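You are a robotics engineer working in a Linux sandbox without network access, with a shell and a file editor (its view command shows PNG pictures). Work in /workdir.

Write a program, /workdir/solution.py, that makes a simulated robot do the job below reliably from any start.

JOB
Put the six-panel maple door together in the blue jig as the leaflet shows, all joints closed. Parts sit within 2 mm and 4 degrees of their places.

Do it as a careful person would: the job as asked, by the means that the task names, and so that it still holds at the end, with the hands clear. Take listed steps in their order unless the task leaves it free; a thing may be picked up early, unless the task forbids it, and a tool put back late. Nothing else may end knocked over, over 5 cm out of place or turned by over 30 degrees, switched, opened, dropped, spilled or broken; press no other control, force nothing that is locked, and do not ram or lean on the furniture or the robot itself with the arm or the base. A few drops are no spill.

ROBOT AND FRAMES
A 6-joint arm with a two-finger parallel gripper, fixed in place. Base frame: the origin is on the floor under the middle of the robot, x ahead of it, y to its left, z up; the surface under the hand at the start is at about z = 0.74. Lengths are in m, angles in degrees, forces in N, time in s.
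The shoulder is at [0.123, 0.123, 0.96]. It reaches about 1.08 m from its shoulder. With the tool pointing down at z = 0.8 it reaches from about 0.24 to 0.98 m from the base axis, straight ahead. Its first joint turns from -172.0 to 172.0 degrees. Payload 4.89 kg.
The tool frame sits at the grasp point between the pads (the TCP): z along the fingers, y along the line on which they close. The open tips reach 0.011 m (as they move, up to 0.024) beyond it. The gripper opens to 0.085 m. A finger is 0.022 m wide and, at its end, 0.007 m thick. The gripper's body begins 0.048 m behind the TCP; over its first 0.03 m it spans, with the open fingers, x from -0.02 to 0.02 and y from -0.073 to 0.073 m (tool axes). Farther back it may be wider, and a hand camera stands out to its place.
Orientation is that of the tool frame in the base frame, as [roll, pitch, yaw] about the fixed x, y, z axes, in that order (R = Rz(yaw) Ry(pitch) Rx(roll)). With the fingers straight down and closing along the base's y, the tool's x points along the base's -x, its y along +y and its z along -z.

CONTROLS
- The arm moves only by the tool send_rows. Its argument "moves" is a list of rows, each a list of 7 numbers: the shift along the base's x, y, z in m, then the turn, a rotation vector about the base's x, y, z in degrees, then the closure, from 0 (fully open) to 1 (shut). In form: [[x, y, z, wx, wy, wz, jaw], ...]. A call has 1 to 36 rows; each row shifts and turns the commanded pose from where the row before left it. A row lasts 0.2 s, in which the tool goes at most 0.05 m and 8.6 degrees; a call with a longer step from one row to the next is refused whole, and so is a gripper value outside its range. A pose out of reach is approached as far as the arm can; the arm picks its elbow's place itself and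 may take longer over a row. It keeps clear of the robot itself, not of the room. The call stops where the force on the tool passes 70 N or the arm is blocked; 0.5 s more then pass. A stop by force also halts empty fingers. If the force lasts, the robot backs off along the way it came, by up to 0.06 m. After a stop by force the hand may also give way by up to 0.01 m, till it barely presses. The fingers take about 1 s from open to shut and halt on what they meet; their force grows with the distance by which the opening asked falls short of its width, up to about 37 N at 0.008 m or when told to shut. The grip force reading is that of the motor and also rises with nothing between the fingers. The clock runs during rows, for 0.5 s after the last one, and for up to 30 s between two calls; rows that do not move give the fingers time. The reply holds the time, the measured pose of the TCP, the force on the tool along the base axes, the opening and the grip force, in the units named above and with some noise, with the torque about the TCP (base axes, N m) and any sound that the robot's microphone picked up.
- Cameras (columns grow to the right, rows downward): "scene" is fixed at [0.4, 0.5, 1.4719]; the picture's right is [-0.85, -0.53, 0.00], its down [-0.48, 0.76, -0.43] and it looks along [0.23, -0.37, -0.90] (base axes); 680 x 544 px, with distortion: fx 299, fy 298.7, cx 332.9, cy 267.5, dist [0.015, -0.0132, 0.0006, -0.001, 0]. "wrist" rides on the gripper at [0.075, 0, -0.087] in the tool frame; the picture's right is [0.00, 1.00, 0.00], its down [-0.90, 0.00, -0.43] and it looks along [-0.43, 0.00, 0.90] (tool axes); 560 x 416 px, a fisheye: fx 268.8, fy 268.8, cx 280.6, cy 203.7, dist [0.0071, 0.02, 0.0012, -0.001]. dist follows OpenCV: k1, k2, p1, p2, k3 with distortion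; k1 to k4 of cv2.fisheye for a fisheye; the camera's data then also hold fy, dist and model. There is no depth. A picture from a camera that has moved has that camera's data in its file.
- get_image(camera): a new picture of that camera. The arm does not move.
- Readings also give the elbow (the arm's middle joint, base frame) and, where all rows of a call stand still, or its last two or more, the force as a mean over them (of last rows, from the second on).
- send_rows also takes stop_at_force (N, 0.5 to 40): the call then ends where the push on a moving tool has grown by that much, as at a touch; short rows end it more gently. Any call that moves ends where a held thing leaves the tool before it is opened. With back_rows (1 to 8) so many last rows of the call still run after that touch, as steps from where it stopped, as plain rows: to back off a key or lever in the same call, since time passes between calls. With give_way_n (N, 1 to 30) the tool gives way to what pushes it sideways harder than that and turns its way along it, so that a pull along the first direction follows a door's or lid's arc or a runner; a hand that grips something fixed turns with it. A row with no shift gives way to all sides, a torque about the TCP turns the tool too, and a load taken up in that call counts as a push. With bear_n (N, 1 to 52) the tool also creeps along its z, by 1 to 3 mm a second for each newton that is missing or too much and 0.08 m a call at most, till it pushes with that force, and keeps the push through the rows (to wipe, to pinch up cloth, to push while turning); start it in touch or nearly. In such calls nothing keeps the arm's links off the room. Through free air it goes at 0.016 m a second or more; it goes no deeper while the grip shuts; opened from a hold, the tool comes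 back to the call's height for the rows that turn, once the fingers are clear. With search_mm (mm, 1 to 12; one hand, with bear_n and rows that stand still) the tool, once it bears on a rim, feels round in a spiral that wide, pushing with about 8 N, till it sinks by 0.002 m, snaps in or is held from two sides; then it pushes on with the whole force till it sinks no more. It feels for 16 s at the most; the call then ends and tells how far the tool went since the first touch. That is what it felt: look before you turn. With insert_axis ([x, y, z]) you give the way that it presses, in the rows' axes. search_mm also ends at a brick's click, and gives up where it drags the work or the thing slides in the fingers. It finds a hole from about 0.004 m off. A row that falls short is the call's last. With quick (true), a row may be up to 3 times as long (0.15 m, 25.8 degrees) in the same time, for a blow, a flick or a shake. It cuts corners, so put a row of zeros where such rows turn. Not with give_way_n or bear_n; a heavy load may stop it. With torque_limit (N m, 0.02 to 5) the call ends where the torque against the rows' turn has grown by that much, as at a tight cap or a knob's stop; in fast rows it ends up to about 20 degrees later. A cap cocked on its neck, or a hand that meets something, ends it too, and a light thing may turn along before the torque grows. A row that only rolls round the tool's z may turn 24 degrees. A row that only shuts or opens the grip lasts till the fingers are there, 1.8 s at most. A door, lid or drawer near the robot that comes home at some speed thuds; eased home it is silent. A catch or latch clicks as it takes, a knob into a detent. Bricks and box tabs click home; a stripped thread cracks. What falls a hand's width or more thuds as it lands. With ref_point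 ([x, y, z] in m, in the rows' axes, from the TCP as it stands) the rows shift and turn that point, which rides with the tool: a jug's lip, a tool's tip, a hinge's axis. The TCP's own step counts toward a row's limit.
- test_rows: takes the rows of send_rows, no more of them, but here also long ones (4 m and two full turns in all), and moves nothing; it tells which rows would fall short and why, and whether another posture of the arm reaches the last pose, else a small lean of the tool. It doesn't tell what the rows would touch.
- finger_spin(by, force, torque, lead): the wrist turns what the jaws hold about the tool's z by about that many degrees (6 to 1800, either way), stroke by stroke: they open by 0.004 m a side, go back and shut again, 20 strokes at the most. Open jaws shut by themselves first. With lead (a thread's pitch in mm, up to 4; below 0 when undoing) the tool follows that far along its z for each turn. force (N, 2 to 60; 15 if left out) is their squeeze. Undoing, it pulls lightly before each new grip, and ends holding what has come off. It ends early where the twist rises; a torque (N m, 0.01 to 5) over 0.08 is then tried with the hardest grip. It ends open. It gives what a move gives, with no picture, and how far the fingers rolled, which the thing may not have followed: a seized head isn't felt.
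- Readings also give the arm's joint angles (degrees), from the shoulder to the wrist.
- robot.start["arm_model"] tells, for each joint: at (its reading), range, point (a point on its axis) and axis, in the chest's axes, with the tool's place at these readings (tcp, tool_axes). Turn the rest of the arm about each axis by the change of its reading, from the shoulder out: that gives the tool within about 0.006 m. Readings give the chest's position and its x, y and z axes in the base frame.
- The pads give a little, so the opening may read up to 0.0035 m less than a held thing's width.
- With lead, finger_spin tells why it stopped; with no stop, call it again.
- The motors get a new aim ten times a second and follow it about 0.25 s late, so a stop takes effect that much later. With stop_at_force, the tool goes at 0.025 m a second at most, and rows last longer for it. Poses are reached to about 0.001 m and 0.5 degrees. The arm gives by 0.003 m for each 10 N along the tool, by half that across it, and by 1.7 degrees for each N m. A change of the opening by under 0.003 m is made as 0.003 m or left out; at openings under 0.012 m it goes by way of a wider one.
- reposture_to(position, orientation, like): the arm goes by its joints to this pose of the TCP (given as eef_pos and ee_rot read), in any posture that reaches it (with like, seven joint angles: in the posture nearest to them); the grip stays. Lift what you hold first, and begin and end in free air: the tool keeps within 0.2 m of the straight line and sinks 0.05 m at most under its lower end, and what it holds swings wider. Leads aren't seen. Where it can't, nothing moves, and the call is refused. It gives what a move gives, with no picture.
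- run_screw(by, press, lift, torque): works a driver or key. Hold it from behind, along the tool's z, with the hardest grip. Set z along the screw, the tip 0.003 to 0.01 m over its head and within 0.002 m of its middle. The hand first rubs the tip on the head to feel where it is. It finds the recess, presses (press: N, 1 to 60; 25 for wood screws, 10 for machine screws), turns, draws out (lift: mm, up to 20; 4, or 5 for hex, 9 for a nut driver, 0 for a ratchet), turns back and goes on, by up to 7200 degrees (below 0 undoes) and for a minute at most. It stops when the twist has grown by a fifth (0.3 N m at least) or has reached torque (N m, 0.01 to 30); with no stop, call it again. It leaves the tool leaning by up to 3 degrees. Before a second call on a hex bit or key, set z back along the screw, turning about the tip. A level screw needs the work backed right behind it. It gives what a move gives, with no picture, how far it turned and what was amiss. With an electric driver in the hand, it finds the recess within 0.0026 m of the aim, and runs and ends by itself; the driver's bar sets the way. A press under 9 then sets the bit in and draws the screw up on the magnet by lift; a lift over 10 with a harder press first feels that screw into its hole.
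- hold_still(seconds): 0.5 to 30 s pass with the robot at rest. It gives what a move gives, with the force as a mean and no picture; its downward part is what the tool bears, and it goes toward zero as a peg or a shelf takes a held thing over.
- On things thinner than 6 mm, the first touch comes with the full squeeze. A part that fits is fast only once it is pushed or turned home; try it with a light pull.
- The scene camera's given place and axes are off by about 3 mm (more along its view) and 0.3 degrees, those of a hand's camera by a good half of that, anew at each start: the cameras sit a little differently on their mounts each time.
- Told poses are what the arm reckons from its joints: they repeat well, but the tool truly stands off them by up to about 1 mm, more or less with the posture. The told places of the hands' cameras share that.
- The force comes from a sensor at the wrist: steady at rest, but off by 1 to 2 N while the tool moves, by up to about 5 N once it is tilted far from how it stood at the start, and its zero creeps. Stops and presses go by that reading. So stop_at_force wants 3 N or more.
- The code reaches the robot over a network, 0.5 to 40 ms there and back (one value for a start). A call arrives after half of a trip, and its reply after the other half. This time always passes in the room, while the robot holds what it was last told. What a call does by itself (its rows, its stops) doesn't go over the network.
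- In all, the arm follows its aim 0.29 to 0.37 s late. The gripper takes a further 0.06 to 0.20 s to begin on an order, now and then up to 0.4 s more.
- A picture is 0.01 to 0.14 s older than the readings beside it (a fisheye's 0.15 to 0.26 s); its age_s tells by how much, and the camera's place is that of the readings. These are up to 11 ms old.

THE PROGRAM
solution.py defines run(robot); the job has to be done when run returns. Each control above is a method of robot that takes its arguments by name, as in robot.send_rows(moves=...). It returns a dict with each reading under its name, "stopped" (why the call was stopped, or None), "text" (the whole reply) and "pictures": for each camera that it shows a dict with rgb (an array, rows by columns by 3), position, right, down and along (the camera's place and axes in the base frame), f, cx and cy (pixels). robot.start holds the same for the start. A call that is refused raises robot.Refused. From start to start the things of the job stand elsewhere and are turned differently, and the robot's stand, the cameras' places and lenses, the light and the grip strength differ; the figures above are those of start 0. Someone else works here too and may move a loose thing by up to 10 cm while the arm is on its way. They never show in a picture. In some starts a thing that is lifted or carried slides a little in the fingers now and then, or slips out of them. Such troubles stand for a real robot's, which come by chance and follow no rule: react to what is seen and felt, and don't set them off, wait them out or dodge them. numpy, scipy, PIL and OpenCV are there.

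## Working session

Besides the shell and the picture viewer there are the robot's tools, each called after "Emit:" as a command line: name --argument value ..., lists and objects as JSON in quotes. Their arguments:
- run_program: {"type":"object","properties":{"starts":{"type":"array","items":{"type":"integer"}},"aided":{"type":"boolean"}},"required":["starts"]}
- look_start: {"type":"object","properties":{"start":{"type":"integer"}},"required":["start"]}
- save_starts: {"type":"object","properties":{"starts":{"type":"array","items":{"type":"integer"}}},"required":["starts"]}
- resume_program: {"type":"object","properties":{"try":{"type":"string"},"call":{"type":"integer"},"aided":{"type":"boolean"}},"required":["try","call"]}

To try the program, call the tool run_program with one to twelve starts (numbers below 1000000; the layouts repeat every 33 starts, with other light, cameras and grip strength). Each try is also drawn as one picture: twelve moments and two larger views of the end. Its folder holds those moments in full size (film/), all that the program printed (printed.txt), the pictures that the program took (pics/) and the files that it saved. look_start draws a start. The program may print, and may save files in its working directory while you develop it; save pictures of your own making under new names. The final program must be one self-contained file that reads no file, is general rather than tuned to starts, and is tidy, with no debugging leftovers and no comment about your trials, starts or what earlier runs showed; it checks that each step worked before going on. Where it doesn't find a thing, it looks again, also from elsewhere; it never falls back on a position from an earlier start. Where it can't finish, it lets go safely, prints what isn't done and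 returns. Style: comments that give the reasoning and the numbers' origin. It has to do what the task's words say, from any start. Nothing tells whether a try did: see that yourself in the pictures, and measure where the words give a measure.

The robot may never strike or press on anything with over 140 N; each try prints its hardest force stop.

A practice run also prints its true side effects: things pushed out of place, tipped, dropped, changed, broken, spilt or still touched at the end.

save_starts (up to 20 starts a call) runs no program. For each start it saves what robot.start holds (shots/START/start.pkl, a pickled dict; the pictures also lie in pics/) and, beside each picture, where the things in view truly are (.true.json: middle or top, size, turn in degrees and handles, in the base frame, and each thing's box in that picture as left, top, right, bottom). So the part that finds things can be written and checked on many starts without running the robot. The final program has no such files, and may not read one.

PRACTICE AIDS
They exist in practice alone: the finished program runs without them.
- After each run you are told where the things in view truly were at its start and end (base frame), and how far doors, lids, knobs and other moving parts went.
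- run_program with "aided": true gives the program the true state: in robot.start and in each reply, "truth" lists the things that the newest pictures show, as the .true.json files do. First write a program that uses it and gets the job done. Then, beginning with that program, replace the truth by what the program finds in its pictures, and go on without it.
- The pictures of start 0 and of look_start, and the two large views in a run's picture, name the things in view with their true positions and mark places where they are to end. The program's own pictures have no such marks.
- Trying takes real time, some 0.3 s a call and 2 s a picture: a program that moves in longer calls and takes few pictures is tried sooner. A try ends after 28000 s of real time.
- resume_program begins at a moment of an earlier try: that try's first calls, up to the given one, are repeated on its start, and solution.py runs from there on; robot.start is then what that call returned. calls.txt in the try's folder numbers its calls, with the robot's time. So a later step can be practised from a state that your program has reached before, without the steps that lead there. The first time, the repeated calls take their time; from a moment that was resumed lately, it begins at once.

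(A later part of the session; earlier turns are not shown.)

```bash
cd /workdir; cat src/f_cell.py src/g_find.py
```

```text
# ---------------------------------------------------------------- the arm among the things on the bench

class Part:
    def __init__(self, shape, T):
        self.shape, self.T = shape, T
        self.fitted = False                         # it is in its place in the door
        self.known = shape.kind in ("muntin", "panel")      # it is clear which faces are grooved
        self.grooved = [None, None]                 # what its two narrow faces have shown

    def blocks(self, T=None):
        return blocks(self.shape.hull, self.T if T is None else T)


class Cell:
    """What is known of the bench, and the looks and free moves that rest on it."""

    def __init__(self, robot):
        self.arm = Arm(robot)
        self.bench = 0.74           # the task's figure, refined on the jig
        self.mount = np.eye(4)      # the wrist camera's true pose in its told one
        self.jig = None
        self.parts, self.keep_off = [], []
        self.held, self.hold = None, None       # the part in the fingers, and its pose in the tool frame

    def look(self):
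        """A wrist picture with the gripper masked out. The arm must have come to rest."""
        view = View(self.arm.robot.get_image(camera="wrist")["pictures"]["wrist"])
        view.T, view.tool = view.told @ self.mount, view.told @ inv(CAMERA)
        hand = np.zeros(view.valid.shape, np.uint8)
        for points in hand_outline(self.arm.width):
            cv2.fillConvexPoly(hand, cv2.convexHull(view.project(apply(view.tool, points)).astype(np.int32)), 1)
        view.valid[cv2.dilate(hand, np.ones((9, 9))) > 0] = 0
        if self.held:
            self.held.T = view.tool @ self.hold
        return view

    def others(self, part):
        """Shapes and poses of what may hide a part."""
        return [(p.shape, p.T) for p in [*self.parts, self.jig] if p and p is not part]

    def slab(self):
        """A block for the bench, larger than the arm's reach."""
        return blocks([(0.3, 1.5), (-1.0, 1.2), (0, self.bench)], np.eye(4))

    def obstacles(self, *without):
        """Blocks round everything but the load: first the bench, then what stands on it."""
        return np.vstack([self.slab(), *self.keep_off, *[p.blocks() for p in [*self.parts, self.jig]
                                                         if p and p is not self.held and p not in without]])

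    def body(self, q, T=None, width=None, load=True):
        """Blocks of the arm and the hand, and of what it holds."""
        T = self.arm.chain(q)[0] if T is None else T
        rows = [self.arm.links(q), blocks(hand_boxes(self.arm.width if width is None else width), T)]
        return np.vstack(rows + [self.held.blocks(T @ self.hold)] if load and self.held else rows)

    def room(self, T, width=None, things=None, load=True):
        """The gap that arm, hand and load would have at a tool pose; far below zero if out of reach."""
        q = self.arm.solve(T)
        return -1.0 if q is None else clearance(self.body(q, T, width, load), self.obstacles() if things is None else things)

    def raised(self, T, up, back):
        """Joint angles for a pose moved up and toward the arm's foot, farther back if out of reach."""
        inward = unit((self.arm.points[0] - T[:3, 3]) * [1, 1, 0])
        for more in np.arange(0, 0.2, 0.02):
            q = self.arm.solve(shift(*(up * Z + (back + more) * inward)) @ T)
            if q is not None:
                return q
        return None

    def route(self, goal):
        """Rows of joint angles to a pose that keep clear of everything, or None."""
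        arm, things = self.arm, self.obstacles()
        first, last = self.raised(arm.T, 0, 0), arm.solve(goal)
        if first is None or last is None:
            return None
        ends = [(T, clearance(self.body(q), things) - 2 * MM) for T, q in ((arm.T, first), (goal, last))]

        def free(a, b):
            for q in arm.swing([a, (a + b) / 2, b]):
                T = arm.chain(q)[0]
                # 25 mm on the way covers the arm's lag; near the ends, what the ends themselves have.
                need = min(0.025, *(gap + 0.15 * apart(T, end)[0] for end, gap in ends))
                if clearance(self.body(q, T), things, 0.03) < need:
                    return False
            return True
        if free(first, last):
            return arm.swing([first, last])
        detours = [(0, 0), (0.05, 0), (0.1, 0), (0.05, 0.1), (0.17, 0), (0.12, 0.12), (0, 0.1), (0.25, 0.05), (0.2, 0.22)]
        vias = [[q for q in (self.raised(T, *d) for d in detours) if q is not None and free(end, q)]
                for T, end in ((arm.T, first), (goal, last))]
        for i, j in sorted(itertools.product(*(range(len(v)) for v in vias)), key=sum):
            if free(vias[0][i], vias[1][j]):
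                return arm.swing([first, vias[0][i], vias[1][j], last])
        return None

    def withdraw(self):
        """Backs the hand straight out of a tight spot, upward or against its fingers, whichever is roomier."""
        arm, things, options = self.arm, self.obstacles(), []
        for back in (Z, -arm.T[:3, 2], unit(Z - arm.T[:3, 2])):
            poses, gaps = [], []
            for way in np.r_[0.005, 0.012, np.arange(0.022, 0.2, 0.014)]:
                T = shift(*back * way) @ arm.aim
                gap = self.room(T, things=things)
                if gap == -1 or (way > 0.05 and gaps[-1] > 0.022):
                    break
                poses.append(T)
                gaps.append(gap)
            if poses:
                options.append((min(*gaps, 3 * MM) + min(gaps[-1], 0.022) / 10, poses))
        if options:
            arm.send(max(options, key=lambda option: option[0])[1], still=1)

    def travel(self, goal):
        """Takes the tool through free air to a pose and lets it come to rest."""
        rows = self.route(goal)
        if rows is None:
            self.withdraw()
            rows = self.route(goal)
        if rows is None:
            raise Trouble("no free way for the arm")
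        if not self.arm.send([self.arm.chain(q)[0] for q in rows], still=2):
            raise Trouble(f"the arm was stopped: {self.arm.stopped}")
        self.arm.settle()

    def calibrate(self, views):
        """Fits the jig's pose and the camera's mount together: only the true mount suits all the views."""
        v, start = np.zeros(12), self.jig.T
        # The task gives the mount to about 2 mm and 0.2 degrees; the jig is flat on the bench.
        prior = np.r_[spread(2, 2, 2, 0.25, 0.25, 0.25), spread(5, 5, 1, 0.05, 0.05, 1)]

        def set_up(v):
            self.mount, self.jig.T = motion(v[:6]), start @ motion(v[6:])
            for view in views:
                view.T = view.told @ self.mount
        for reach in (6, 4, 2.5, 1.5, 1.25):
            lines = [Outline(view, JIG, self.jig.T, self.others(self.jig), within=0.33) for view in views]
            for line in lines:
                line.measure(reach)

            def misfit(v):
                set_up(v)
                return np.concatenate([line.misfit(self.jig.T) for line in lines])
            v, _ = least_squares(misfit, np.concatenate([line.weight for line in lines]), v, prior, reach)
            set_up(v)
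        self.bench = self.jig.T[2, 3]


# ---------------------------------------------------------------- finding things

class Mislaid(Trouble):
    """A loose part is not where it was last seen."""

    def __init__(self, part, why="is not where it was"):
        super().__init__(f"a {part.shape.kind} {why}")
        self.part = part


class Rest:
    """A way in which a shape stands, and the level rectangle that then shows from above (mm)."""

    def __init__(self, shape, attitude, top, length, width, least):
        self.shape, self.attitude, self.least = shape, attitude, least
        self.top, self.length, self.width = top * MM, length * MM, width * MM
        self.middle = 0.0 if shape is JIG else self.top - np.abs(attitude[2, :3]) @ shape.half


UPRIGHT, ON_SIDE = np.eye(4), turn(X, 90)
RAIL_FLAT = turn(Z, 90) @ ON_SIDE
JIG_REST = Rest(JIG, UPRIGHT, 11.1, 549.4, 89, 25)
IN_HOLDER = Rest(PANEL, UPRIGHT, 91.4, 118.6, 5.7, 36)
RESTS = [Rest(STILE, turn(X, 180), 45, 480, 19, 22), Rest(MIDDLE_RAIL, RAIL_FLAT, 19, 160, 45, 20), IN_HOLDER,
         Rest(MUNTIN, UPRIGHT, 30, 99.2, 19, 15)]
NEEDED = {"stile": 2, "rail": 4, "muntin": 3, "panel": 6}


def facing(target, distance, slant, yaw):
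    """The tool pose whose camera sees a point `slant` degrees off the vertical, from the side `yaw`.

    The point then lies 10 degrees off the fingers' direction, amid the picture's unhidden part.
    """
    T = pointing_down(yaw, 10 - slant)
    eye = target - distance * (T @ turn(Y, -10))[:3, 2]
    return shift(*(eye - T[:3, :3] @ CAMERA[:3, 3])) @ T


def is_grooved(view, part, face, others):
    """Whether a narrow face has a groove, or None if the picture doesn't settle it."""
    half = part.shape.half
    line = face * half + np.linspace(-0.65, 0.65, 21)[:, None] * half * (half == half.max())
    # The middle and the two lips; seen from the side, a groove is darkest just under its upper lip.
    across = np.array([-5.2, 0, 5.2, -7.5, 7.5]) + 0.6 * part.T[2, 1]
    points = apply(part.T, line[:, None] + across[:, None] * MM * Y)
    uv = view.project(points)
    good = view.shows(uv).all(1) & (unit(view.eye - points[:, 1]) @ (part.T[:3, :3] @ face) > 0.5)
    for shape, T in others:
        good &= ~shape.hides(T, view.eye, points.reshape(-1, 3)).reshape(points.shape[:2]).any(1)
    if good.sum() < 7 or np.median(np.linalg.norm(uv[good, 0] - uv[good, 2], axis=1)) < 7:     # pixels
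        return None
    light = sample(view.smooth, uv[good]).sum(-1) + 1
    # A plain face is evenly shaded; a groove is a fifth darker than its lips or more.
    ratio = np.median(2 * light[:, 1] / (light[:, 0] + light[:, 2]))
    return None if 0.85 < ratio < 0.92 else bool(ratio < 0.9)


class Bench(Cell):
    """Finds the jig and the parts, and finds them again when they are not where they were."""

    def loose(self, kind):
        return [p for p in self.parts if p.shape.kind == kind and not p.fitted]

    def missing(self):
        return [kind for kind, count in NEEDED.items() if sum(p.shape.kind == kind for p in self.parts) < count]

    def look_at(self, target, choices):
        """A picture of a point from the first of some (distance, slant, yaw) that the arm can take."""
        for choice in choices:
            goal = facing(target, *choice)
            if self.room(goal) > 0.012 and self.route(goal) is not None:
                self.travel(goal)
                return self.look()
        return None

    def overlook(self, target, distance=0.38):
        """A picture of the bench round a point, from as steeply above as the arm reaches."""
        toward = heading(self.arm.points[0] - target)
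        return self.look_at(target, [(distance, slant, yaw) for slant in (12, 22, 32, 42, 50)
                                     for yaw in (180, toward)])

    def rest_fit(self, part, view, slack=0.0):
        """Fits a resting part, which stays level. It may be up to `slack` from where it is thought to be."""
        T, others = part.T, self.others(part)
        up = np.abs(T[2, :3]) > 0.7
        if slack:
            ranges = {axis: span(slack, 1.5 * MM) for axis in np.flatnonzero(~up)}
            ranges[3 + up.argmax()] = span(4.0, 1.5) * MM / part.shape.half.max()
            T = best_shift(view, part.shape, T, ranges, others)
        prior = np.r_[np.where(up, 0.5, 5) * MM, np.where(up, 3, 0.05) * DEG]
        fit = Fit([view], part.shape, T, prior, others, reach=4.0)
        twist = numbers(fit.T @ inv(T))[5] / DEG
        fit.T = pose((turn(Z, twist) @ T)[:3, :3], (*fit.T[:2, 3], T[2, 3]))
        return fit

    def confirm(self, part, view, slack=6 * MM):
        """Whether the picture shows a resting part about where it is thought to be; refines its pose."""
        fit = self.rest_fit(part, view)
        if fit.support < 0.85 and slack:
            fit = max(fit, self.rest_fit(part, view, slack), key=lambda f: f.support * f.count)
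        if fit.support > 0.6 and fit.count > 20:
            part.T = fit.T
            return True
        return False

    def candidates(self, view, rest, near, radius):
        """Parts that a picture may show in one way of standing, with their scores."""
        found = find_rectangles(view, self.bench + rest.top, rest.length, rest.width, rest.shape.colour,
                                near, radius, rest.least)
        return [(score, view, Part(rest.shape, T @ shift(0, 0, rest.middle - rest.top) @ rest.attitude))
                for score, T in found[:8]]

    def detect(self, views, near=None, radius=0.3, rests=RESTS):
        """Adds the missing parts that the pictures show."""
        for rest in rests:
            if rest.shape.kind not in self.missing():
                continue
            found = [c for view in views for c in self.candidates(view, rest, view.middle(self.bench) if near is None else near, radius)]
            for score, view, part in sorted(found, key=lambda c: -c[0]):
                taken = np.vstack([p.blocks() for p in [*self.parts, self.jig]])
                if rest.shape.kind not in self.missing() or clearance(part.blocks(), taken) < -2 * MM:
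                    continue
                # One rim of a grooved face and the lit side below it can pass for the whole face.
                if self.confirm(part, view, 14 * MM) and clearance(part.blocks(), taken) > -2 * MM:
                    self.parts.append(part)
                    self.note_grooves(part, views)
                    if rest is IN_HOLDER:       # its share of the holder, which is 90 mm wide and 24 high
                        self.keep_off.append(blocks([(-0.046, 0.046), (-0.021, 0.021), (-0.05, -0.025)], part.T))

    def note_grooves(self, part, views):
        """Reads the narrow faces of a stile or rail; once its grooves are clear, turns the model to suit."""
        if part.known:
            return
        faces, grooved = (Z, -Z) if part.shape is STILE else (X, -X), part.grooved
        for view, index in itertools.product(views, (0, 1)):
            if grooved[index] is None:
                grooved[index] = is_grooved(view, part, faces[index], self.others(part))
        settled = [p.shape for p in self.parts if p.known]
        one_groove = part.shape is STILE or False in grooved or settled.count(MIDDLE_RAIL) == 2
        if one_groove and grooved != [None, None]:
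            part.known = True
            if grooved[0] is False or (grooved[0] is None and grooved[1]):
                part.T = part.T @ turn(X if part.shape is STILE else Z, 180)
            if part.shape is MIDDLE_RAIL:
                part.shape = END_RAIL
        elif part.shape is MIDDLE_RAIL and (grooved == [True, True] or settled.count(END_RAIL) == 2):
            part.known = True

    def identify(self, kind):
        """Looks at the narrow faces of stiles or rails until it is clear where their grooves are."""
        # The outer rails and the faces toward the robot come first: that is the least way to go.
        parts = self.loose(kind)
        parts.sort(key=lambda p, all_parts=tuple(parts): -sum(apart(p.T, other.T)[0] for other in all_parts))
        for slant, side, part in itertools.product((50, 42), (1, -1), parts):
            self.note_grooves(part, [])
            normal = part.T[:3, 2 if kind == "stile" else 0]
            sign = side * np.sign(normal @ (self.arm.points[0] - part.T[:3, 3]))
            level = abs(normal[2]) > 0.5
            if part.known or (not level and part.grooved[int(sign < 0)] is not None):
                continue
            view = self.overlook(part.T[:3, 3], 0.25) if level else self.look_at(
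                part.T[:3, 3], [(0.2, slant - less, heading(sign * normal) + swerve)
                                for swerve in (0, 25, -25, 45, -45) for less in (0, 12)])
            if view:
                if not self.confirm(part, view):
                    raise Mislaid(part)
                self.note_grooves(part, [view])
        for part in parts:
            self.note_grooves(part, [])

    def find_jig(self):
        """Finds the jig, then calibrates the camera on it with the hand turned four ways."""
        for y, x in itertools.product((0.17, -0.15, 0.5), (0.72, 0.9)):
            view = self.overlook(np.array([x, y, self.bench]), 0.42)
            for _, _, jig in self.candidates(view, JIG_REST, (x, y), 0.25)[:2] if view else []:
                if self.confirm(jig, view, 0):
                    break
            else:
                continue
            # The door's frame: x along the jig, y toward the robot.
            jig.T = jig.T @ turn(Z, 0 if jig.T[:3, 1] @ jig.T[:3, 3] < 0 else 180)
            self.jig = jig
            break
        else:
            raise Trouble("the jig is not to be seen")
        views = [view]
        for x, y, yaw, tilt in ((170, 10, 90, 0), (-170, -10, 90, -45), (-170, -20, 90, 0), (-170, 0, 0, 0), (-150, 0, 180, 0)):
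            goal = self.jig.T @ shift(x * MM, y * MM, 0.135) @ pointing_down(yaw, tilt)
            if self.room(goal) > 0.02:
                self.travel(goal)
                views.append(self.look())
        self.calibrate(views)
        return views

    def tour(self):
        """Pictures of the whole bench, which reaches 0.7 m to each side of the jig and 0.4 m behind it."""
        for x, y in ((-0.45, 0.13), (-0.45, -0.12), (-0.1, -0.18), (0.0, 0.16), (0.43, 0.14), (0.4, -0.06)):
            view = self.overlook(apply(self.jig.T, (x, y, 0)))
            if view:
                yield view

    def fence(self, views):
        """Marks the white things behind the jig, the leaflet's board and the can, as room to keep off."""
        gx, gy = np.meshgrid(np.arange(-0.68, 0.68, 0.005), np.arange(-0.06, -0.41, -0.005))
        points = apply(self.jig.T, np.stack([gx, gy, 0 * gx], -1))
        white, seen = np.zeros(gx.shape), np.zeros(gx.shape)
        for view in views:
            uv = view.project(points)
            shown = view.shows(uv) & (unit(view.eye - points)[..., 2] > 0.45)
            red, _, blue = np.moveaxis(sample(view.smooth, uv), -1, 0)
            white += shown & (blue > 0.8 * red) & (red > 125)
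            seen += shown
        kernel = np.ones((5, 5), np.uint8)
        mask = cv2.morphologyEx((white > 0.5 * seen).astype(np.uint8), cv2.MORPH_CLOSE, kernel)
        count, labels = cv2.connectedComponents(cv2.morphologyEx(mask, cv2.MORPH_OPEN, kernel))
        for blob in (labels == i for i in range(1, count)):
            columns = blob.any(0)
            foot = np.c_[gx[0, columns], gy[blob.argmax(0)[columns], 0]]       # its outline toward the robot
            if len(foot) > 50:
                # The board leans back by a third of a right angle from its lower edge, and is 0.3 m high.
                edge = foot[foot[:, 1] > foot[:, 1].max() - 0.07]
                dx, dy, x, y = cv2.fitLine(edge.astype(np.float32), cv2.DIST_L1, 0, 0.01, 0.01).ravel()
                T = self.jig.T @ shift(x, y) @ turn(Z, np.arctan(dy / dx) / DEG) @ turn(X, 25)
                self.keep_off.append(blocks([(edge[0, 0] - x - 0.02, edge[-1, 0] - x + 0.02), (-0.2, 0.005), (0, 0.32)], T))
            elif blob.sum() > 100:
                x, y = foot[foot[:, 1].argmax()]
                self.keep_off.append(blocks([(x - 0.08, x + 0.07), (y - 0.13, y + 0.03), (0, 0.14)], self.jig.T))

    def survey(self):
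        self.find_jig()
        views = list(self.tour())
        self.fence(views)
        self.detect(views)
        if self.missing():
            self.search()
        # Whatever lies between things that stand on the bench is bench, too.
        corners = [apply(p.T, p.shape.points)[:, :2] for p in [*self.parts, self.jig]]
        self.ground = cv2.convexHull(np.vstack(corners).astype(np.float32))

    def review(self, view):
        """Refines the loose parts that a picture shows well, and forgets those that aren't there."""
        for part in [p for p in self.parts if not p.fitted]:
            whole = len(Outline(view, part.shape, part.T).uv)
            shown = len(Outline(view, part.shape, part.T, self.others(part), within=0.48).uv)
            if shown > max(40, 0.7 * whole) and not self.confirm(part, view):
                self.parts.remove(part)

    def search(self, near=None):
        """Looks for the missing parts: round a point or round their kind, then on the whole bench."""
        for kind in self.missing():
            if near is None and self.loose(kind):
                near = np.mean([p.T[:3, 3] for p in self.loose(kind)], 0)
        first = [] if near is None else (self.overlook(near + offset, 0.32) for offset in (0 * X, 0.1 * X))
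        for view in itertools.chain(first, self.tour()):
            if view:
                self.review(view)
                self.detect([view])
            if not self.missing():
                return
```

```bash
cd /workdir; cat src/h_plan.py
```

```text
# ---------------------------------------------------------------- the door, and ways to hold its parts

HOVER = 0.06        # the hand's height over a grasp for the last look at the part
ABOVE = 0.025       # a part's height over the door when it arrives there
RELEASE = 0.007     # each finger's way back from a part that is let go


class Slot:
    """A part's place in the door, in mm from the jig's origin.

    `catches` are the heights above that place at which the part's lower edge has to find its way
    into something. `attitudes` are the turns of the shape that are right there. `short` is the
    height at which it has to be let go, as the hand can go no deeper.
    """

    def __init__(self, name, shape, x, z, catches, attitudes, short=0):
        self.name, self.shape, self.attitudes, self.short = name, shape, attitudes, short * MM
        self.at, self.catches = shift(x * MM, 0, z * MM), np.array(catches) * MM
        self.part = None


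def leaflet():
    """The leaflet's steps, each a list of places. The heights add up from the jig's plate at 12.1 mm."""
    same, over, end_for_end, about = np.eye(4), turn(X, 180), turn(Y, 180), turn(Z, 180)
    any_way, bays = [same, over, end_for_end, about], (-145, 0, 145)
    return [[Slot("lower stile", STILE, 0, 34.6, [25.4], [same, about])],
            [Slot("right end rail", END_RAIL, -217.5, 137.1, [24, 14], [same, over]),      # grooves face inward
             *[Slot("middle rail", MIDDLE_RAIL, x, 137.1, [24, 14], any_way) for x in (-72.5, 72.5)],
             Slot("left end rail", END_RAIL, 217.5, 137.1, [24, 14], [about, end_for_end])],
            [Slot("lower panel", PANEL, x, 88.8, [194, 170, 10], any_way, short=7) for x in bays],
            [Slot("muntin", MUNTIN, x, 136.3, [119.8, 95.8, 86.5, 9.3], any_way) for x in bays],
            [Slot("upper panel", PANEL, x, 183.9, [99, 75, 9.3], any_way) for x in bays],
            [Slot("top stile", STILE, 0, 239.6, [24, 14, 8.6], [over, end_for_end])]]


def finger_drop(width, tilt):
    """How far the lowest corner of a finger lies below the TCP when the hand tilts."""
    return finger_tip(width) * np.cos(tilt * DEG) + 0.011 * abs(np.sin(tilt * DEG))


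def grasps(shape):
    """Poses of the hand on a part in the door (door's axes, from the part's middle), with costs."""
    found = []
    if shape.kind == "rail":
        # A rail is taken lying flat with the hand tilted along it, and stood up by a quarter turn: the
        # hand then leans toward the robot, and its camera sees the lower tenon.
        for lean, up in itertools.product((45, 37, 53, 30, 60, 70), (20, 0, 40, 60)):
            depth = -7 * MM + finger_drop(0.045, 90 - lean)         # the tips stay 2.5 mm off the bench
            found.append((abs(lean - 45) / 15 + abs(up - 20) / 30, shift(0, depth, up * MM) @ pointing_down(90, -lean)))
    else:
        # The others are taken by their faces from above. Deep between the rails the hand must tilt to
        # get its camera clear of them. A stile is heavy enough to swivel unless held in the middle.
        tilts = (0, 10, 15, 22, 30, 40, -10, -20, -30, -40)
        offsets = (0,) if shape is STILE else (0, 10, 20, 28, 36, -10, -20, -30)
        for yaw, tilt, offset, depth in itertools.product((0, 180), tilts, offsets, (25, 19, 14)):
            height = shape.half[2] - depth * MM + finger_drop(2 * shape.half[1], tilt)
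            # The offset is that of the finger tips, toward the camera's side.
            tool = shift(offset * MM - finger_tip(0) * np.sin(tilt * DEG), 0, height) @ pointing_down(0, tilt)
            found.append((abs(tilt) / 20 + abs(offset) / 25 + (25 - depth) / 10, turn(Z, yaw) @ tool))
    return sorted(found, key=lambda grasp: grasp[0])


def thickness(shape, grip):
    """A shape's size between the pads, for a pose of the tool in its frame."""
    return 2 * shape.half @ np.abs(grip[:3, 1])


class Plan:
    """One way to take a part: the opening, and the tool's pose in the part's frame before the fingers
    shut (`grip`) and after (`square`). For a place in the door, also the part's attitude there."""

    def __init__(self, cost, part, opening, grip, square, slot=None, attitude=None):
        self.cost, self.part, self.opening, self.grip, self.square = cost, part, opening, grip, square
        self.slot, self.attitude = slot, attitude


class Planner(Bench):
    """Chooses which part to take next, and how."""

    def __init__(self, robot):
        super().__init__(robot)
        self.steps = leaflet()

    def strain(self, poses, width, things):
        """The cost of the hand's passing through some poses: low with room to spare; infinite if it can't."""
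        gap, cost, slab = 0.01, 0.0, self.slab()
        for T in poses:
            q = self.arm.solve(T)
            if q is None:
                return np.inf
            body = self.body(q, T, width, load=False)
            gap = min(gap, clearance(body, things, 0.01), 10 * clearance(body, slab, 0.01) - 0.008)
            if gap < 1.2 * MM:
                return np.inf
            # Near a straight elbow or the wrist's dead point, small moves of the tool are large ones of the joints.
            cost = max(cost, (28 * DEG - q[2]) / (10 * DEG), (0.5 - np.sin(q[4])) / 0.15)
        return cost + max(0.0, 7 * MM - gap) / (2 * MM)

    def way_in(self, part, grip, planned=()):
        """The cost of coming down on a part from above, and the opening that leaves most room."""
        poses = [lifted(part.T @ grip, up) for up in (0, 0.03, HOVER)]
        best = np.inf, None
        if self.arm.solve(poses[0]) is not None:
            things = np.vstack([self.obstacles()[1:], part.blocks(), *planned])
            for margin in (9, 7, 5, 3.5, 2.5):
                opening = thickness(part.shape, grip) + 2 * margin * MM
                best = min(best, (self.strain(poses, opening, things), opening), key=lambda option: option[0])
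                if best[0] == 0:
                    break
        return best

    def choose(self, slot, parts, planned=(), bound=np.inf):
        """The cheapest plan that takes one of some parts straight to a place, or None.

        `planned` are blocks that will stand in the way by then.
        """
        things, best = np.vstack([self.obstacles()[1:], *planned]), None
        for cost, G in grasps(slot.shape):
            if cost >= bound:
                break
            heights = slot.short, slot.catches[0] / 2, slot.catches[0] + ABOVE
            cost += self.strain([lifted(self.jig.T @ slot.at @ G, up) for up in heights],
                                thickness(slot.shape, G) + 2 * RELEASE, things)
            for part, attitude in itertools.product(parts, slot.attitudes):
                grip = inv(attitude) @ G
                _, across, along, _ = (part.T @ grip)[2]
                if cost < bound and along < -0.3 and abs(across) < 0.1:     # from above, with the pads upright
                    more, opening = self.way_in(part, grip, planned)
                    if cost + more < bound:
                        best = Plan(cost + more, part, opening, grip, grip, slot, attitude)
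                        bound = best.cost
        return best

    def reach_for(self, part):
        """The cheapest plan to get hold of a resting part in any way, or None.

        For the last bit of reach the hand may roll about the part's length; the pads then turn
        the part their way as they shut.
        """
        length = np.eye(3)[part.shape.half.argmax()]
        up = np.round(part.T[2, :3])
        frame = pose(np.c_[length, np.cross(up, length), up])
        half = np.abs(frame[:3, :3].T) @ part.shape.half
        options = []
        for roll, tilt, share, yaw in itertools.product(span(half[2] / half[1] * 20, half[2] / half[1] * 5), span(50, 10),
                                                        (0,) if part.shape is STILE else span(0.6, 0.3), (0, 180)):
            # The lower finger stays 3 mm off the bench.
            tips = (3 * MM - half[2] + (half[1] + 0.018) * abs(np.sin(roll * DEG))) / np.cos(roll * DEG)
            tips = max(tips, half[2] - 0.025)
            square = turn(Z, yaw) @ shift(share * half[0] - finger_tip(0) * np.sin(tilt * DEG), 0,
                                          tips + finger_drop(2 * half[1], tilt)) @ pointing_down(0, tilt)
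            options.append((abs(roll) / 4 + abs(tilt) / 25 + abs(share) * 1.5, frame @ turn(X, roll) @ square, frame @ square))
        best = None
        for cost, grip, square in sorted(options, key=lambda option: option[0]):
            if best and cost >= best.cost:
                break
            more, opening = self.way_in(part, grip)
            if cost + more < (best.cost if best else np.inf):
                best = Plan(cost + more, part, opening, grip, square)
        return best

    def free_place(self, part, grip, slot, planned=()):
        """Where a part can be set down with a grip so that it then goes straight to a place; or None."""
        things = np.vstack([self.obstacles(part)[1:], *planned])
        ends = np.outer([-1, 1], part.shape.half * (part.shape.half == part.shape.half.max()))
        points = apply(self.jig.T, [(x, y, 0) for x in span(0.6, 0.025) for y in span(0.25, 0.025)])[:, :2]
        # The arm is at its best about 0.6 m from its foot; the shorter the way, the better.
        awkward = (np.abs(np.linalg.norm(points - self.arm.points[0, :2], axis=1) - 0.6) / 0.1
                   + np.linalg.norm(points - part.T[:2, 3], axis=1) / 0.2)
        for need, bound in ((0.035, 3.0), (0.02, 5.0)):
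            for point, yaw in itertools.product(points[np.argsort(awkward)[:400]], sorted(range(-180, 180, 30), key=abs)):
                there = Part(part.shape, shift(*point, part.T[2, 3]) @ turn(Z, yaw) @ pose(part.T[:3, :3]))
                if (all(cv2.pointPolygonTest(self.ground, end[:2], False) > 0 for end in apply(there.T, ends))
                        and clearance(there.blocks(), things, 0.04) > need and self.way_in(there, grip)[0] < bound - 2
                        and self.choose(slot, [there], planned, bound)):
                    return there.T
        return None
```

```bash
cd /workdir; cat src/i_job.py
```

```text
# ---------------------------------------------------------------- taking and setting down

class Handler(Planner):
    """Takes parts up and sets them down."""

    def aim_with(self, goal, point, height):
        """Moves a point that rides with the tool to a height over its goal, and corrects by the readings.

        The arm lands up to a millimetre and half a degree off its aim, but it reads its pose far better.
        """
        arm = self.arm
        arm.line(lifted(goal @ inv(point), height), still=2)
        for _ in range(2):
            error = (goal[:3, 3] - (arm.T @ point)[:3, 3]) * [1, 1, 0]
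            if np.linalg.norm(error) > 0.6 * MM:
                arm.line(shift(*0.8 * error) @ arm.aim, still=2)

    def pick(self, plan):
        """Takes a resting part and lifts it clear of its neighbours."""
        arm, part, expected = self.arm, plan.part, plan.part.T

        def check(view):
            if not self.confirm(part, view):
                raise Mislaid(part)
            way, angle = apart(expected, part.T)
            if way > 6 * MM or angle > 4:
                raise Trouble(f"a {part.shape.kind} has been moved")
        view = self.overlook(part.T[:3, 3], 0.3) if part.shape is STILE else None
        if view:            # only a look across a stile shows both its ends
            check(view)
        arm.grip(plan.opening)
        self.travel(lifted(part.T @ plan.grip, HOVER))
        check(self.look())
        arm.line(lifted(part.T @ plan.grip, 0.03), still=2)
        check(self.look())
        reached = arm.line(part.T @ plan.grip, step=0.004, still=1, stop_at_force=6)
        if reached:
            arm.grip(0)
        if not reached or not -3.5 * MM < arm.width - thickness(part.shape, plan.square) < 1.5 * MM + plan.opening / 10:
            arm.grip(plan.opening)
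            arm.line(lifted(arm.aim, HOVER), step=0.015, still=2)
            raise Mislaid(part, "could not be gripped")
        # The pads centre the part and square it; along them it stays where it was.
        self.held, self.hold = part, inv(plan.square)
        self.hold[[0, 2], 3] += (inv(arm.T) @ part.T - inv(plan.grip))[[0, 2], 3]
        self.hold = turn(Y, numbers(inv(arm.T) @ part.T @ plan.grip)[4] / DEG) @ self.hold
        self.carry([lifted(arm.aim, h) for h in (0.003, 0.008, 0.015, 0.025, 0.04, HOVER)])

    def carry(self, poses, **options):
        if not self.arm.send(poses, still=2, **options):
            raise Trouble(f"the arm was stopped: {self.arm.stopped}")

    def check_hold(self):
        """A picture in which the held part's pose in the fingers has been measured."""
        view, part = self.look(), self.held
        others, pads = self.others(part), view.tool @ shift(0, 0, 0.01)
        fit = Fit([view], part.shape, part.T, spread(0.5, 0.3, 0.5, 0.4, 0.5, 0.4), others, sides=True, frame=pads)
        # It may have slid along the pads or swivelled between them.
        ranges = {0: span(6 * MM, MM), 2: span(6 * MM, MM) + 3 * MM, 4: span(12 * DEG, 0.5 * DEG)}
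        start = best_shift(view, part.shape, fit.T, ranges, others, sides=True, frame=pads)
        slid = Fit([view], part.shape, start, spread(2, 0.1, 2, 0.1, 2, 0.1), others, sides=True, frame=pads)
        part.T = (slid if slid.score > fit.score + 0.08 else fit).T
        self.hold = inv(view.tool) @ part.T
        return view

    def let_go(self):
        self.arm.grip(self.arm.width + 2 * RELEASE)
        self.held = None
        self.withdraw()

    def set_down(self, T):
        """Sets the held part down on the bench, by feel."""
        arm, part = self.arm, self.held
        self.travel(lifted(T @ inv(self.hold), 0.04))
        self.check_hold()
        arm.line(lifted(T @ inv(self.hold), 0.015), step=0.01)
        arm.line(lifted(T @ inv(self.hold), -0.004), step=0.002, still=1, stop_at_force=5)
        part.T = T
        self.let_go()

    def move_over(self, part, slot, planned=()):
        """Moves a part on the bench to where it can go straight to a place. False if it can't be done."""
        plan = self.reach_for(part)
        there = self.free_place(part, plan.square, slot, planned) if plan else None
        if there is None:
            return False
        self.pick(plan)
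        self.set_down(there)
        return True


# ---------------------------------------------------------------- putting the door together

class Joiner(Handler):
    def hosts(self, slot):
        """The places of the parts that guide a part into its own place."""
        if slot.shape.kind == "rail":
            return self.steps[0]
        return [rail for rail in self.steps[1] if rail.part and abs(rail.at[0, 3] - slot.at[0, 3]) < slot.shape.half[0] + 0.03]

    def target(self, slot, view=None):
        """Where a part belongs (door's axes), going by where its hosts really stand."""
        places, errors = [], []
        for host in self.hosts(slot):
            part = host.part
            if view:
                fit = Fit([view], part.shape, part.T, spread(0.7, 0.7, 0.2, 0.2, 0.1, 0.1), self.others(part), within=0.3)
                if fit.support > 0.5:
                    part.T = fit.T
            mouth = np.array([(slot if part.shape is STILE else host).at[0, 3], 0, host.at[2, 3] + part.shape.half[2]])
            places.append(mouth[0] - slot.at[0, 3])
            errors.append(apply(inv(self.jig.T) @ part.T @ inv(host.at @ host.attitude), mouth) - mouth)
        if not places:
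            return self.jig.T @ slot.at
        dx, dy, _ = np.mean(errors, 0)
        slope = np.dot(places, np.array(errors)[:, 1]) / (np.dot(places, places) + 0.01)
        return self.jig.T @ slot.at @ shift(dx, dy) @ turn(Z, slope / DEG)

    def lower(self, slot, home, floor):
        """Lowers the held part by feel, down to a height over its place. Returns the height it got to."""
        arm, axes = self.arm, home[:3, :3].T
        force, torque = arm.force, arm.torque       # what the sensor reads in free air

        def height(tool):
            return (tool @ self.hold)[2, 3] - home[2, 3]

        def go(to, step, limit):
            return arm.line(lifted(arm.aim, to - height(arm.aim)), step=step, still=2, stop_at_force=limit)

        last, stride, nudges = np.zeros(3), 0.0, 0
        while nudges < 14:
            now = height(arm.aim)
            ahead = slot.catches[slot.catches - 4.5 * MM < now]
            if now < floor + 0.1 * MM or (not floor and not len(ahead)):
                break
            # Past a catch in small steps: 6 N on one end, which takes 2.5 mm, would swivel the part in the
            # fingers. They begin 4.5 mm early, in case it has slid down in them.
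            stopped = not go(max(floor, min(now - 2 * MM, ahead.max(initial=-1) + 4.5 * MM)), 0.005, 7)
            push = axes @ (arm.force - force)
            foot = apply(arm.T @ self.hold, (0, 0, 0)) - slot.shape.half[2] * Z
            twist = axes[1] @ (arm.torque - torque + np.cross(arm.T[:3, 3] - foot, arm.force - force))
            if not (stopped or push[2] > 2.5 or (slot.shape is STILE and abs(twist) > 0.2)):
                continue
            # A lead-in pushes the right way. An end that lands on a flat shows by its torque.
            way = np.sign(push) * (np.abs(push) > 1.2) * [1, 1, 0]
            if abs(twist) > 0.08 and slot.shape.kind != "rail" and slot not in self.steps[-1]:
                way[0] = np.sign(twist)
            if not way.any() or height(arm.T) < slot.catches[-1] - 2.5 * MM:
                return height(arm.T)
            # A muntin has 0.4 mm of play; longer strides follow only while the way stays the same.
            stride = min(stride + 0.2 * MM, 1.2 * MM) if way @ last > 0 else 0.5 * MM
            last, nudges = way, nudges + 1
            clear = lifted(arm.aim, height(arm.T) + 2 * MM - height(arm.aim))      # or the host would be dragged along
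            arm.send([clear, clear, shift(*axes.T @ way * stride) @ clear], still=1)
        if not floor and nudges < 14:
            go(-4 * MM, 0.0015, 7)      # too deep by what the arm gives, to press it home
        return height(arm.T)

    def deepest(self, slot, goal):
        """The least height over its place at which the held part can be let go, for the hand's sake."""
        things, width = self.obstacles()[1:], self.arm.width + 2 * RELEASE
        for height in np.arange(slot.short, slot.catches[0] / 2, 0.002):
            if self.room(lifted(goal @ inv(self.hold), height), width, things, load=False) > MM:
                return height
        raise Trouble(f"the hand has no room to set the {slot.name}")

    def insert(self, plan):
        """Puts the held part in its place and lets go."""
        arm, slot, part = self.arm, plan.slot, self.held
        entry, foot = slot.catches[0], shift(0, 0, -part.shape.half[2])
        # A part that the camera sees edge on shows best beside the door, against the blue plate.
        aside = shift(0, 0.022 + part.shape.half[1] if part.shape.kind in ("panel", "muntin") else 0, 0)

        def tool_at(place, height):
            return lifted(place @ plan.attitude, entry + height) @ inv(self.hold)
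        self.travel(tool_at(self.target(slot) @ aside, ABOVE))
        for dx, dy in ((0, 0), (0, 0), (0, 1.5), (0, -1.5), (2.5, 0), (-2.5, 0)):
            self.carry(arm.steps(arm.aim, tool_at(self.target(slot) @ aside, 0.018), 0.01))
            home = self.target(slot, self.check_hold())
            floor = self.deepest(slot, home @ plan.attitude)
            self.carry(arm.steps(arm.aim, tool_at(home, 0.014), 0.01))
            self.aim_with(home @ shift(dx * MM, dy * MM) @ foot, self.hold @ inv(plan.attitude) @ foot, entry + 0.007)
            # Once it is past its last catch, a part can't but go home.
            if self.lower(slot, home, floor) < max(floor + 3 * MM, slot.catches[-1] - 2.5 * MM):
                break
            self.carry(arm.steps(arm.aim, lifted(arm.aim, (home - arm.aim @ self.hold)[2, 3] + entry + 0.018), 0.008))
        else:
            raise Trouble(f"the {slot.name} doesn't go in")
        part.T, part.fitted, slot.part, slot.attitude = home @ plan.attitude, True, part, plan.attitude
        self.let_go()

    def proud(self, slot):
        """How far a fitted part stands above its place at its two ends; None if it isn't seen there."""
        part, front = slot.part, heading(self.jig.T[:3, 1])
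        home = self.jig.T @ slot.at
        for distances in ((0.24, 0.2, 0.28), (0.3, 0.34)):
            view = self.look_at(apply(home, (0, 0, part.shape.half[2] / 2)),
                                [(distance, slant, front + swerve) for swerve in (0, 25, -25)
                                 for distance in distances for slant in (50, 40, 60, 30)])
            if view is None:
                continue
            others, prior = self.others(part), spread(1, 0.4, 3, 0.2, 1, 0.2)
            fit = Fit([view], part.shape, part.T, prior, others, reach=4.0)
            if fit.support < 0.5:
                ranges = {2: span(0.012, 1.5 * MM), 4: span(0.009, 1.5 * MM) / part.shape.half[0]}
                fit = Fit([view], part.shape, best_shift(view, part.shape, part.T, ranges, others), prior, others)
            if fit.support >= 0.5:
                ends = np.outer([-1, 1], X) * part.shape.half
                return apply(inv(home) @ fit.T @ inv(slot.attitude), ends)[:, 2]
        return None

    def press(self, slot, x):
        """Pushes a fitted part down with the shut fingers at a point along it. Returns its height there."""
        arm, half = self.arm, slot.shape.half
        arm.grip(0)
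        things = self.obstacles(slot.part)[1:]
        top = self.jig.T @ slot.at @ shift(x, 0, half[2] + (0.024 if slot.shape.kind == "rail" else 0))
        for tilt, yaw in itertools.product((0, 15, 30, 40), (90, 0, 180, -90)):
            touch = top @ shift(0, 0, finger_drop(0, tilt)) @ pointing_down(yaw, tilt)
            if self.strain([lifted(touch, up) for up in (-0.002, 0.02, 0.04)], 0, things) < 4:
                self.travel(lifted(touch, 0.04))
                arm.line(lifted(touch, 0.014), step=0.01)
                arm.line(lifted(touch, -0.006), step=0.002, still=1, stop_at_force=15)
                height = (arm.T - touch)[2, 3]
                arm.line(lifted(arm.aim, 0.04), step=0.015, still=1)
                return height
        return None

    def inspect(self, slot):
        """Looks whether a part is home, and presses on an end that is not."""
        for _ in range(3):
            ends = self.proud(slot)
            print("   ends", ends if ends is None else ends * 1e3)
            if ends is None:
                raise Trouble(f"the {slot.name} is not in its place")
            if ends.max() < 1.5 * MM:
                return
            height = self.press(slot, slot.shape.half[0] * (2 * ends.argmax() - 1) * (0.9 if slot.shape is STILE else 0.3))
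            print("   pressed", height)
        raise Trouble(f"the {slot.name} stands proud")

    def prepare(self, slot):
        """A plan for a place. A part that can't go straight there is first moved over."""
        kind = slot.shape.kind
        if not all(p.known for p in self.loose(kind)):
            self.identify(kind)
        parts = [p for p in self.loose(kind) if p.shape is slot.shape and p.known]
        if slot.shape is STILE:
            parts = [p for p in parts if p.T[2, 2] * slot.attitudes[0][2, 2] > 0.9]
        # The farthest comes first: the fuller the jig, the less the arm can reach past it.
        for part in sorted(parts, key=lambda p: -np.linalg.norm(p.T[:3, 3] - self.arm.points[0])):
            plan = self.choose(slot, [part])
            if not plan and kind != "panel" and self.move_over(part, slot):
                plan = self.choose(slot, [part])
            if plan:
                return plan
        raise Trouble(f"no {slot.shape.name} can be taken")

    def fetch_muntins(self):
        """Brings over the muntins that the standing rails would put out of reach."""
        rails = [blocks(MIDDLE_RAIL.hull, self.jig.T @ slot.at) for slot in self.steps[1]]
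        for part in self.loose("muntin"):
            if not self.choose(self.steps[3][1], [part], rails, bound=4.5):
                self.move_over(part, self.steps[3][1], rails)

    def recover(self, trouble):
        """Gets back to empty fingers and a true idea of the bench."""
        arm, part = self.arm, getattr(trouble, "part", None)
        if self.held and arm.width < thickness(self.held.shape, inv(self.hold)) - 3.5 * MM:
            part, self.held = self.held, None
            part.T = arm.T @ self.hold
        if self.held:
            raise trouble
        if part:
            self.parts.remove(part)
            self.search(np.r_[part.T[:2, 3], self.bench])

    def keep_at(self, task, *args):
        """Does a task, starting it afresh after each mishap."""
        for _ in range(8):
            try:
                return task(*args)
            except Trouble as trouble:
                print(f"{trouble}; trying again")
                self.recover(trouble)
        raise Trouble("too many mishaps")

    def put_in(self, slot):
        if self.missing():
            self.search()
        if not slot.part:
            plan = self.prepare(slot)
            self.pick(plan)
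            self.insert(plan)
        self.inspect(slot)

    def build(self):
        self.keep_at(self.survey)
        for step in self.steps:
            if step is self.steps[1]:
                self.keep_at(self.fetch_muntins)
            for slot in step:
                self.keep_at(self.put_in, slot)
```

```bash
cd /workdir; cat build.py dev/common.py dev/trace.py dev/e5.py lib.py res.sh log.sh sub.py t_view.py; ls runs | tail -30; df -h . | tail -1
```

```text
import sys,glob
parts=sorted(glob.glob('/workdir/src/[a-y]_*.py'))
src=''.join(open(p).read() for p in parts)
if len(sys.argv)>1:
    for n in ['common','trace']+sys.argv[1:]: src+='\n\n'+open(f'/workdir/dev/{n}.py').read()
compile(src,'solution','exec')
open('/workdir/solution.py','w').write(src); print(len(src.splitlines()),'lines')
import pickle, json, time, os, sys
np.set_printoptions(precision=2, suppress=True, linewidth=170)
def show(T): return f"{np.round(T[:3,3]*1e3,1)}"
def diff(A,B):
    v=numbers(inv(A)@B); return f"{np.round(v[:3]*1e3,2)}{np.round(v[3:]/DEG,2)}"
def draw(view,name,items,scale=2):
    im=cv2.resize(view.rgb.astype(np.uint8)[:,:,::-1],None,fx=scale,fy=scale,interpolation=cv2.INTER_CUBIC)
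    for shape,T,others,sides in items:
        o=Outline(view,shape,T,others,sides)
        for p in o.uv: cv2.circle(im,tuple(int(round(x)) for x in (p+0.5)*scale-0.5),1,(0,255,0),-1)
    cv2.imwrite(name,im)
def save(cell,name):
    r=cell.arm.robot; cell.arm.robot=None
    d=dict(cell.__dict__); d['arm']=dict(cell.arm.__dict__); d['arm'].pop('reply')
    ps=[cell.jig]+cell.parts
    d['held']=ps.index(cell.held) if cell.held else None
    d['parts']=[{**p.__dict__,'shape':p.shape.name} for p in ps]; d.pop('jig')
    d={k:v for k,v in d.items() if k not in ('views',)}
    pickle.dump(d,open(name+'.pkl','wb')); cell.arm.robot=r
    print('SAVED',name,'clock',cell.arm.reply['clock'])
def restore(robot,path,cls=None):
    d=pickle.load(open(path,'rb')); c=object.__new__(cls or Cell); c.__dict__.update(d)
    c.arm=object.__new__(Arm); c.arm.__dict__.update(d['arm']); c.arm.robot=robot
    S={s.name:s for s in globals().values() if isinstance(s,Shape)}
    ps=[]
    for x in d['parts']:
        p=Part(S[x['shape']],x['T']); p.__dict__.update({**x,'shape':p.shape}); ps.append(p)
    c.jig,c.parts=ps[0],ps[1:]; c.held=None if d['held'] is None else ps[d['held']]
    if 'eef_pos' in robot.start: c.arm.read(robot.start)
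    return c
def seed(cell,n,jig):
    S={'maple stile':STILE,'end rail':END_RAIL,'middle rail':MIDDLE_RAIL,'door panel':PANEL,'maple muntin':MUNTIN}
    for t in json.load(open(f'/workdir/shots/{n}/pics/000_scene.true.json'))['things']:
        if t['name'] in S: cell.parts.append(Part(S[t['name']],shift(*t['centre'])@turn(Z,t['yaw'])@turn(X,t['tilt'])))
    cell.jig=Part(JIG,shift(*jig,0.74)@turn(Z,90))
def state(a,tag,ref=None):
    print(tag,diff(ref,a.T) if ref is not None else show(a.T),'F',a.force,'Tq',a.torque,'w',round(a.width*1e3,1),a.stopped or '', 't',a.reply['clock'])
import builtins
_LOG=open('trace.txt','w',buffering=1)
def print(*a,**k):
    builtins.print(*a,file=_LOG,**k)
    if a and isinstance(a[0],str) and not a[0].startswith((' ','==','CHECKPOINT')): builtins.print(*a,**k)
_send=Arm.send; _look=Cell.look; _fit=Fit.__init__; _conf=Bench.confirm
CELL=[None]; LAST=[None]; NCALL=[0]; VERB=[1]
def who(k=2):
    import inspect as I
    names=[f.function for f in I.stack()[k:k+5]]
    return '<'.join(n for n in names if n not in ('line','send','run','<module>','grip','wrap','look_at','<genexpr>'))[:30]
class Counter:
    def __init__(s,r): s.r=r; s.start=r.start; s.Refused=r.Refused
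    def __getattr__(s,k):
        f=getattr(s.r,k)
        def g(**kw):
            NCALL[0]+=1; r=f(**kw); LAST[0]=r
            if k=='get_image' and 'truth' in r: print(f'   [{NCALL[0]}] TRUTH',json.dumps([[t['name'],t['centre'],t['yaw'],t['tilt']] for t in r['truth']]))
            if k!='get_image' and r.get('stopped') and 'as was asked' not in r['stopped']: print(f'   [{NCALL[0]}] TEXT',r['text'][:700].replace('\n',' | '))
            return r
        return g
def send(self,poses,still=0,**o):
    goal=poses[-1] if poses else self.aim
    ok=_send(self,poses,still,**o); c=CELL[0]; w=who()
    if VERB[0] and (not w.startswith(('travel','settle')) or not ok or VERB[0]>1):
        D=c.jig.T if c and c.jig else np.eye(4); s=''
        R=D[:3,:3].T
        if c and c.held is not None and c.jig: s=f' part {diff(D,self.T@c.hold)}' if abs((self.T@c.hold)[2,2])>2 else f' part {np.round(apply(inv(D),(self.T@c.hold)[:3,3])*1e3,1)}'
        print(f'   [{NCALL[0]}] {w} err {np.round(R@(self.T[:3,3]-goal[:3,3])*1e3,1)}{s} F {np.round(R@self.force,1)} Tq {np.round(R@self.torque,2)} w {self.width*1e3:.1f} {self.stopped or ""}',self.reply.get('sound') or '')
    return ok
Arm.send=send
def fit(self,views,shape,T,prior,others=(),sides=False,reach=3.0,within=9.0,frame=None):
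    _fit(self,views,shape,T,prior,others,sides,reach,within,frame); w=who()
    if VERB[0] and 'detect' not in w and 'review' not in w:
        print(f'   [{NCALL[0]}] fit {w} {shape.name} {diff(T,self.T)} sup {self.support:.2f} n {self.count} sc {self.score:.2f} sig {np.round(self.sigma[:3]*1e3,1)}{np.round(self.sigma[3:]/DEG,1)}')
        if w.startswith('proud'): draw(views[0],f'z{NCALL[0]:03d}_{w.split("<")[0]}.png',[(shape,self.T,others,sides)])
Fit.__init__=fit
def checkpoint(c,name):
    r=c.arm.robot; c.arm.robot=None; rep=c.arm.reply; c.arm.reply=None
    class P(pickle.Pickler):
        def persistent_id(s,o):
            if isinstance(o,Shape): return ('shape',o.name)
            if isinstance(o,type) and o.__name__ in ('Part','Slot','Arm','Plan','Joiner'): return ('class',o.__name__)
    def enc(o,memo):
        if isinstance(o,Shape): return ('@shape',o.name)
        if isinstance(o,(Part,Slot,Arm,Plan,Cell)):
            if id(o) in memo: return ('@ref',id(o))
            memo.add(id(o)); return ('@obj',id(o),type(o).__name__,{k:enc(v,memo) for k,v in o.__dict__.items()})
        if isinstance(o,list): return [enc(v,memo) for v in o]
        return o
    pickle.dump((NCALL[0],enc(c,set())),open(name+'.pkl','wb')); c.arm.robot=r; c.arm.reply=rep
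    print('CHECKPOINT',name,'call',NCALL[0],'clock',rep['clock'])
def revive(robot,path):
    n,d=pickle.load(open(path,'rb')); NCALL[0]=n; memo={}
    S={s.name:s for s in globals().values() if isinstance(s,Shape)}
    def dec(o):
        if isinstance(o,tuple) and o and isinstance(o[0],str):
            if o[0]=='@shape': return S[o[1]]
            if o[0]=='@ref': return memo[o[1]]
            if o[0]=='@obj':
                x=memo[o[1]]=object.__new__(globals()[o[2]]); x.__dict__.update({k:dec(v) for k,v in o[3].items()}); return x
        if isinstance(o,list): return [dec(v) for v in o]
        return o
    c=dec(d)
    for a,b in zip(sum(c.steps,[]),sum(leaflet(),[])): a.__dict__.update({k:v for k,v in b.__dict__.items() if k not in ('part','attitude')})
    c.arm.robot=Counter(robot); CELL[0]=c
    if 'eef_pos' in robot.start: c.arm.read(robot.start)
    return c
def begin(robot):
    c=Joiner(Counter(robot)); CELL[0]=c; return c

def look(self):
    v=_look(self); r=LAST[0]
    if 'truth' in r:
        for p in self.parts:
            ts=[t for t in r['truth'] if t['name'].split()[-1]==p.shape.kind]
            if p is self.held and ts:
                t=min(ts,key=lambda t:np.linalg.norm(np.array(t['centre'])-p.T[:3,3]))
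                print(f'   [{NCALL[0]}] held truth-mine (door)',np.round(self.jig.T[:3,:3].T@(np.array(t['centre'])-p.T[:3,3])*1e3,1),t['yaw'],t['tilt'])
        for t in r['truth']:
            ps=[p for p in self.parts if p.shape.kind==t['name'].split()[-1]]
            if ps and not self.missing():
                d=min((np.array(t['centre'])-p.T[:3,3] for p in ps),key=np.linalg.norm)
                if np.linalg.norm(d)>0.004: print(f'   [{NCALL[0]}] OFF',t['name'],t['centre'],t['yaw'],t['tilt'],np.round(d*1e3))
    return v
Cell.look=look

_ch=Handler.check_hold
def check_hold(self):
    old=self.hold; v=_ch(self); p=self.held; r=LAST[0]
    ts=[t for t in r.get('truth',[]) if t['name'].split()[-1]==p.shape.kind]
    t=min(ts,key=lambda t:np.linalg.norm(np.array(t['centre'])-p.T[:3,3])) if ts else None
    pickle.dump(dict(rgb=v.rgb.astype(np.uint8),view={k:x for k,x in v.__dict__.items() if k not in ('rgb','smooth')},hold=old,shape=p.shape.name,others=[(s.name,T) for s,T in self.others(p)],truth=t,jig=self.jig.T),open(f'h{NCALL[0]:03d}.pkl','wb'))
    print(f'   [{NCALL[0]}] HOLD {p.shape.name} change',diff(old,self.hold),'after',np.round(self.jig.T[:3,:3].T@(np.array(t['centre'])-p.T[:3,3])*1e3,1) if t else '')
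    draw(v,f'z{NCALL[0]:03d}_hold.png',[(p.shape,p.T,self.others(p),True)])
    return v
Handler.check_hold=check_hold
def go_on(c):
    for i,slot in enumerate(s for step in c.steps for s in step):
        if slot.part: continue
        checkpoint(c,f'c{i}'); print('==',slot.name)
        if i==1: c.keep_at(c.fetch_muntins)
        c.keep_at(c.put_in,slot)
    print('DONE')
def guarded(f):
    try: f()
    except Exception as e:
        import traceback; traceback.print_exc(file=_LOG); print('FAILED',repr(e),'at call',NCALL[0])
def run(robot):
    def f():
        c=begin(robot); c.survey(); print('   missing',c.missing(),'mount',diff(np.eye(4),c.mount),show(c.jig.T))
        go_on(c)
    guarded(f)
import glob,sys,json,os,time,pickle
exec(''.join(open(p).read() for p in sorted(glob.glob('/workdir/src/[a-y]_*.py'))))
from tools import load
np.set_printoptions(precision=3,suppress=True,linewidth=160)
class Fake:
    def __init__(s,n=0): s.start=pickle.load(open(f'/workdir/shots/{n}/start.pkl','rb'))
import re
def picfile(run,n):
    calls=[int(l.split()[0]) for l in open(f'runs/{run}/calls.txt') if 'get_image' in l and l[0].isdigit()]
    files=sorted(glob.glob(f'runs/{run}/pics/*_wrist.png'),key=lambda f:int(os.path.basename(f).split('_')[0]))
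    return files[calls.index(n)-len(calls)]
def getview(run,n,mount=None):
    v=View(load(picfile(run,n)))
    if mount is not None: v.T=v.told@mount
    v.tool=v.told@inv(CAMERA); return v
def truth(run,n):
    for l in open(f'runs/{run}/trace.txt'):
        if f'[{n}] TRUTH' in l: return json.loads(l.split('TRUTH')[1])
def mount(run):
    l=[l for l in open(f'runs/{run}/trace.txt') if 'mount' in l][0]
    v=[float(x) for x in re.findall(r'-?\d+\.\d*',l.split('mount')[1])][:6]
    return motion(np.r_[np.array(v[:3])*MM,np.array(v[3:])*DEG])
#!/bin/bash
# usage: res.sh RUN CHECKPOINT : builds a solution that goes on from that checkpoint, prints the call number
cat > /workdir/dev/r.py <<EOT
def run(robot):
    c=revive(robot,'/workdir/runs/$1/$2.pkl'); guarded(lambda: go_on(c))
EOT
cd /workdir; python3 build.py e5 r; grep "CHECKPOINT $2 " runs/$1/trace.txt
#!/bin/bash
# usage: log.sh RUN FROM [TO]
sed -n "/$2/,/${3:-DONE}/p" /workdir/runs/$1/trace.txt | sed 's/<put_in//; s/<keep_at//; s/<go_on//; s/rest_fit<confirm<//; s/stopped in row.*as was asked.*/STOP/; s/ sig .*//' | grep -v "sup 0.00 n 0" | grep -v "] TRUTH" | cut -c1-190
def sub(p,a,b):
    s=open(p).read(); assert s.count(a)==1,(p,s.count(a),a); open(p,'w').write(s.replace(a,b))
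def cut(p,a,b,new):
    s=open(p).read(); i=s.index(a); j=s.index(b,i) if b else len(s); open(p,'w').write(s[:i]+new+s[j:])
from lib import *
exec(open('dev/common.py').read().replace("'trace.txt'","'/dev/null'").split('import builtins')[0]); exec(open('dev/trace.py').read())
f=Fake(4); f.Refused=Exception; st=f.start; f.start={}
c=revive(f,'runs/021_start4/c8.pkl'); slot=c.steps[3][0]; home=c.jig.T@slot.at; front=heading(c.jig.T[:3,1])
for d in (0.24,0.2,0.28,0.34):
  print(d,[[round(c.room(facing(apply(home,(0,0,0.007)),d,s,front+w))*1e3) for s in (50,40,60,30)] for w in (0,25,-25)])
g=facing(apply(home,(0,0,0.007)),0.24,50,front); print(c.route(g) is not None)
015_start2
015_start3
015_start4
015_start9
016_start0
017_start13
017_start17
017_start19
017_start41
017_start8
017_start9
018_start0
019_start0
020_start0
021_start1
021_start2
021_start3
021_start4
021_start5
021_start6
022_start1
022_start10
022_start11
022_start12
022_start14
022_start15
022_start16
022_start4
022_start5
022_start7
/dev/vda        252G  3.1G   79G   4% /
```

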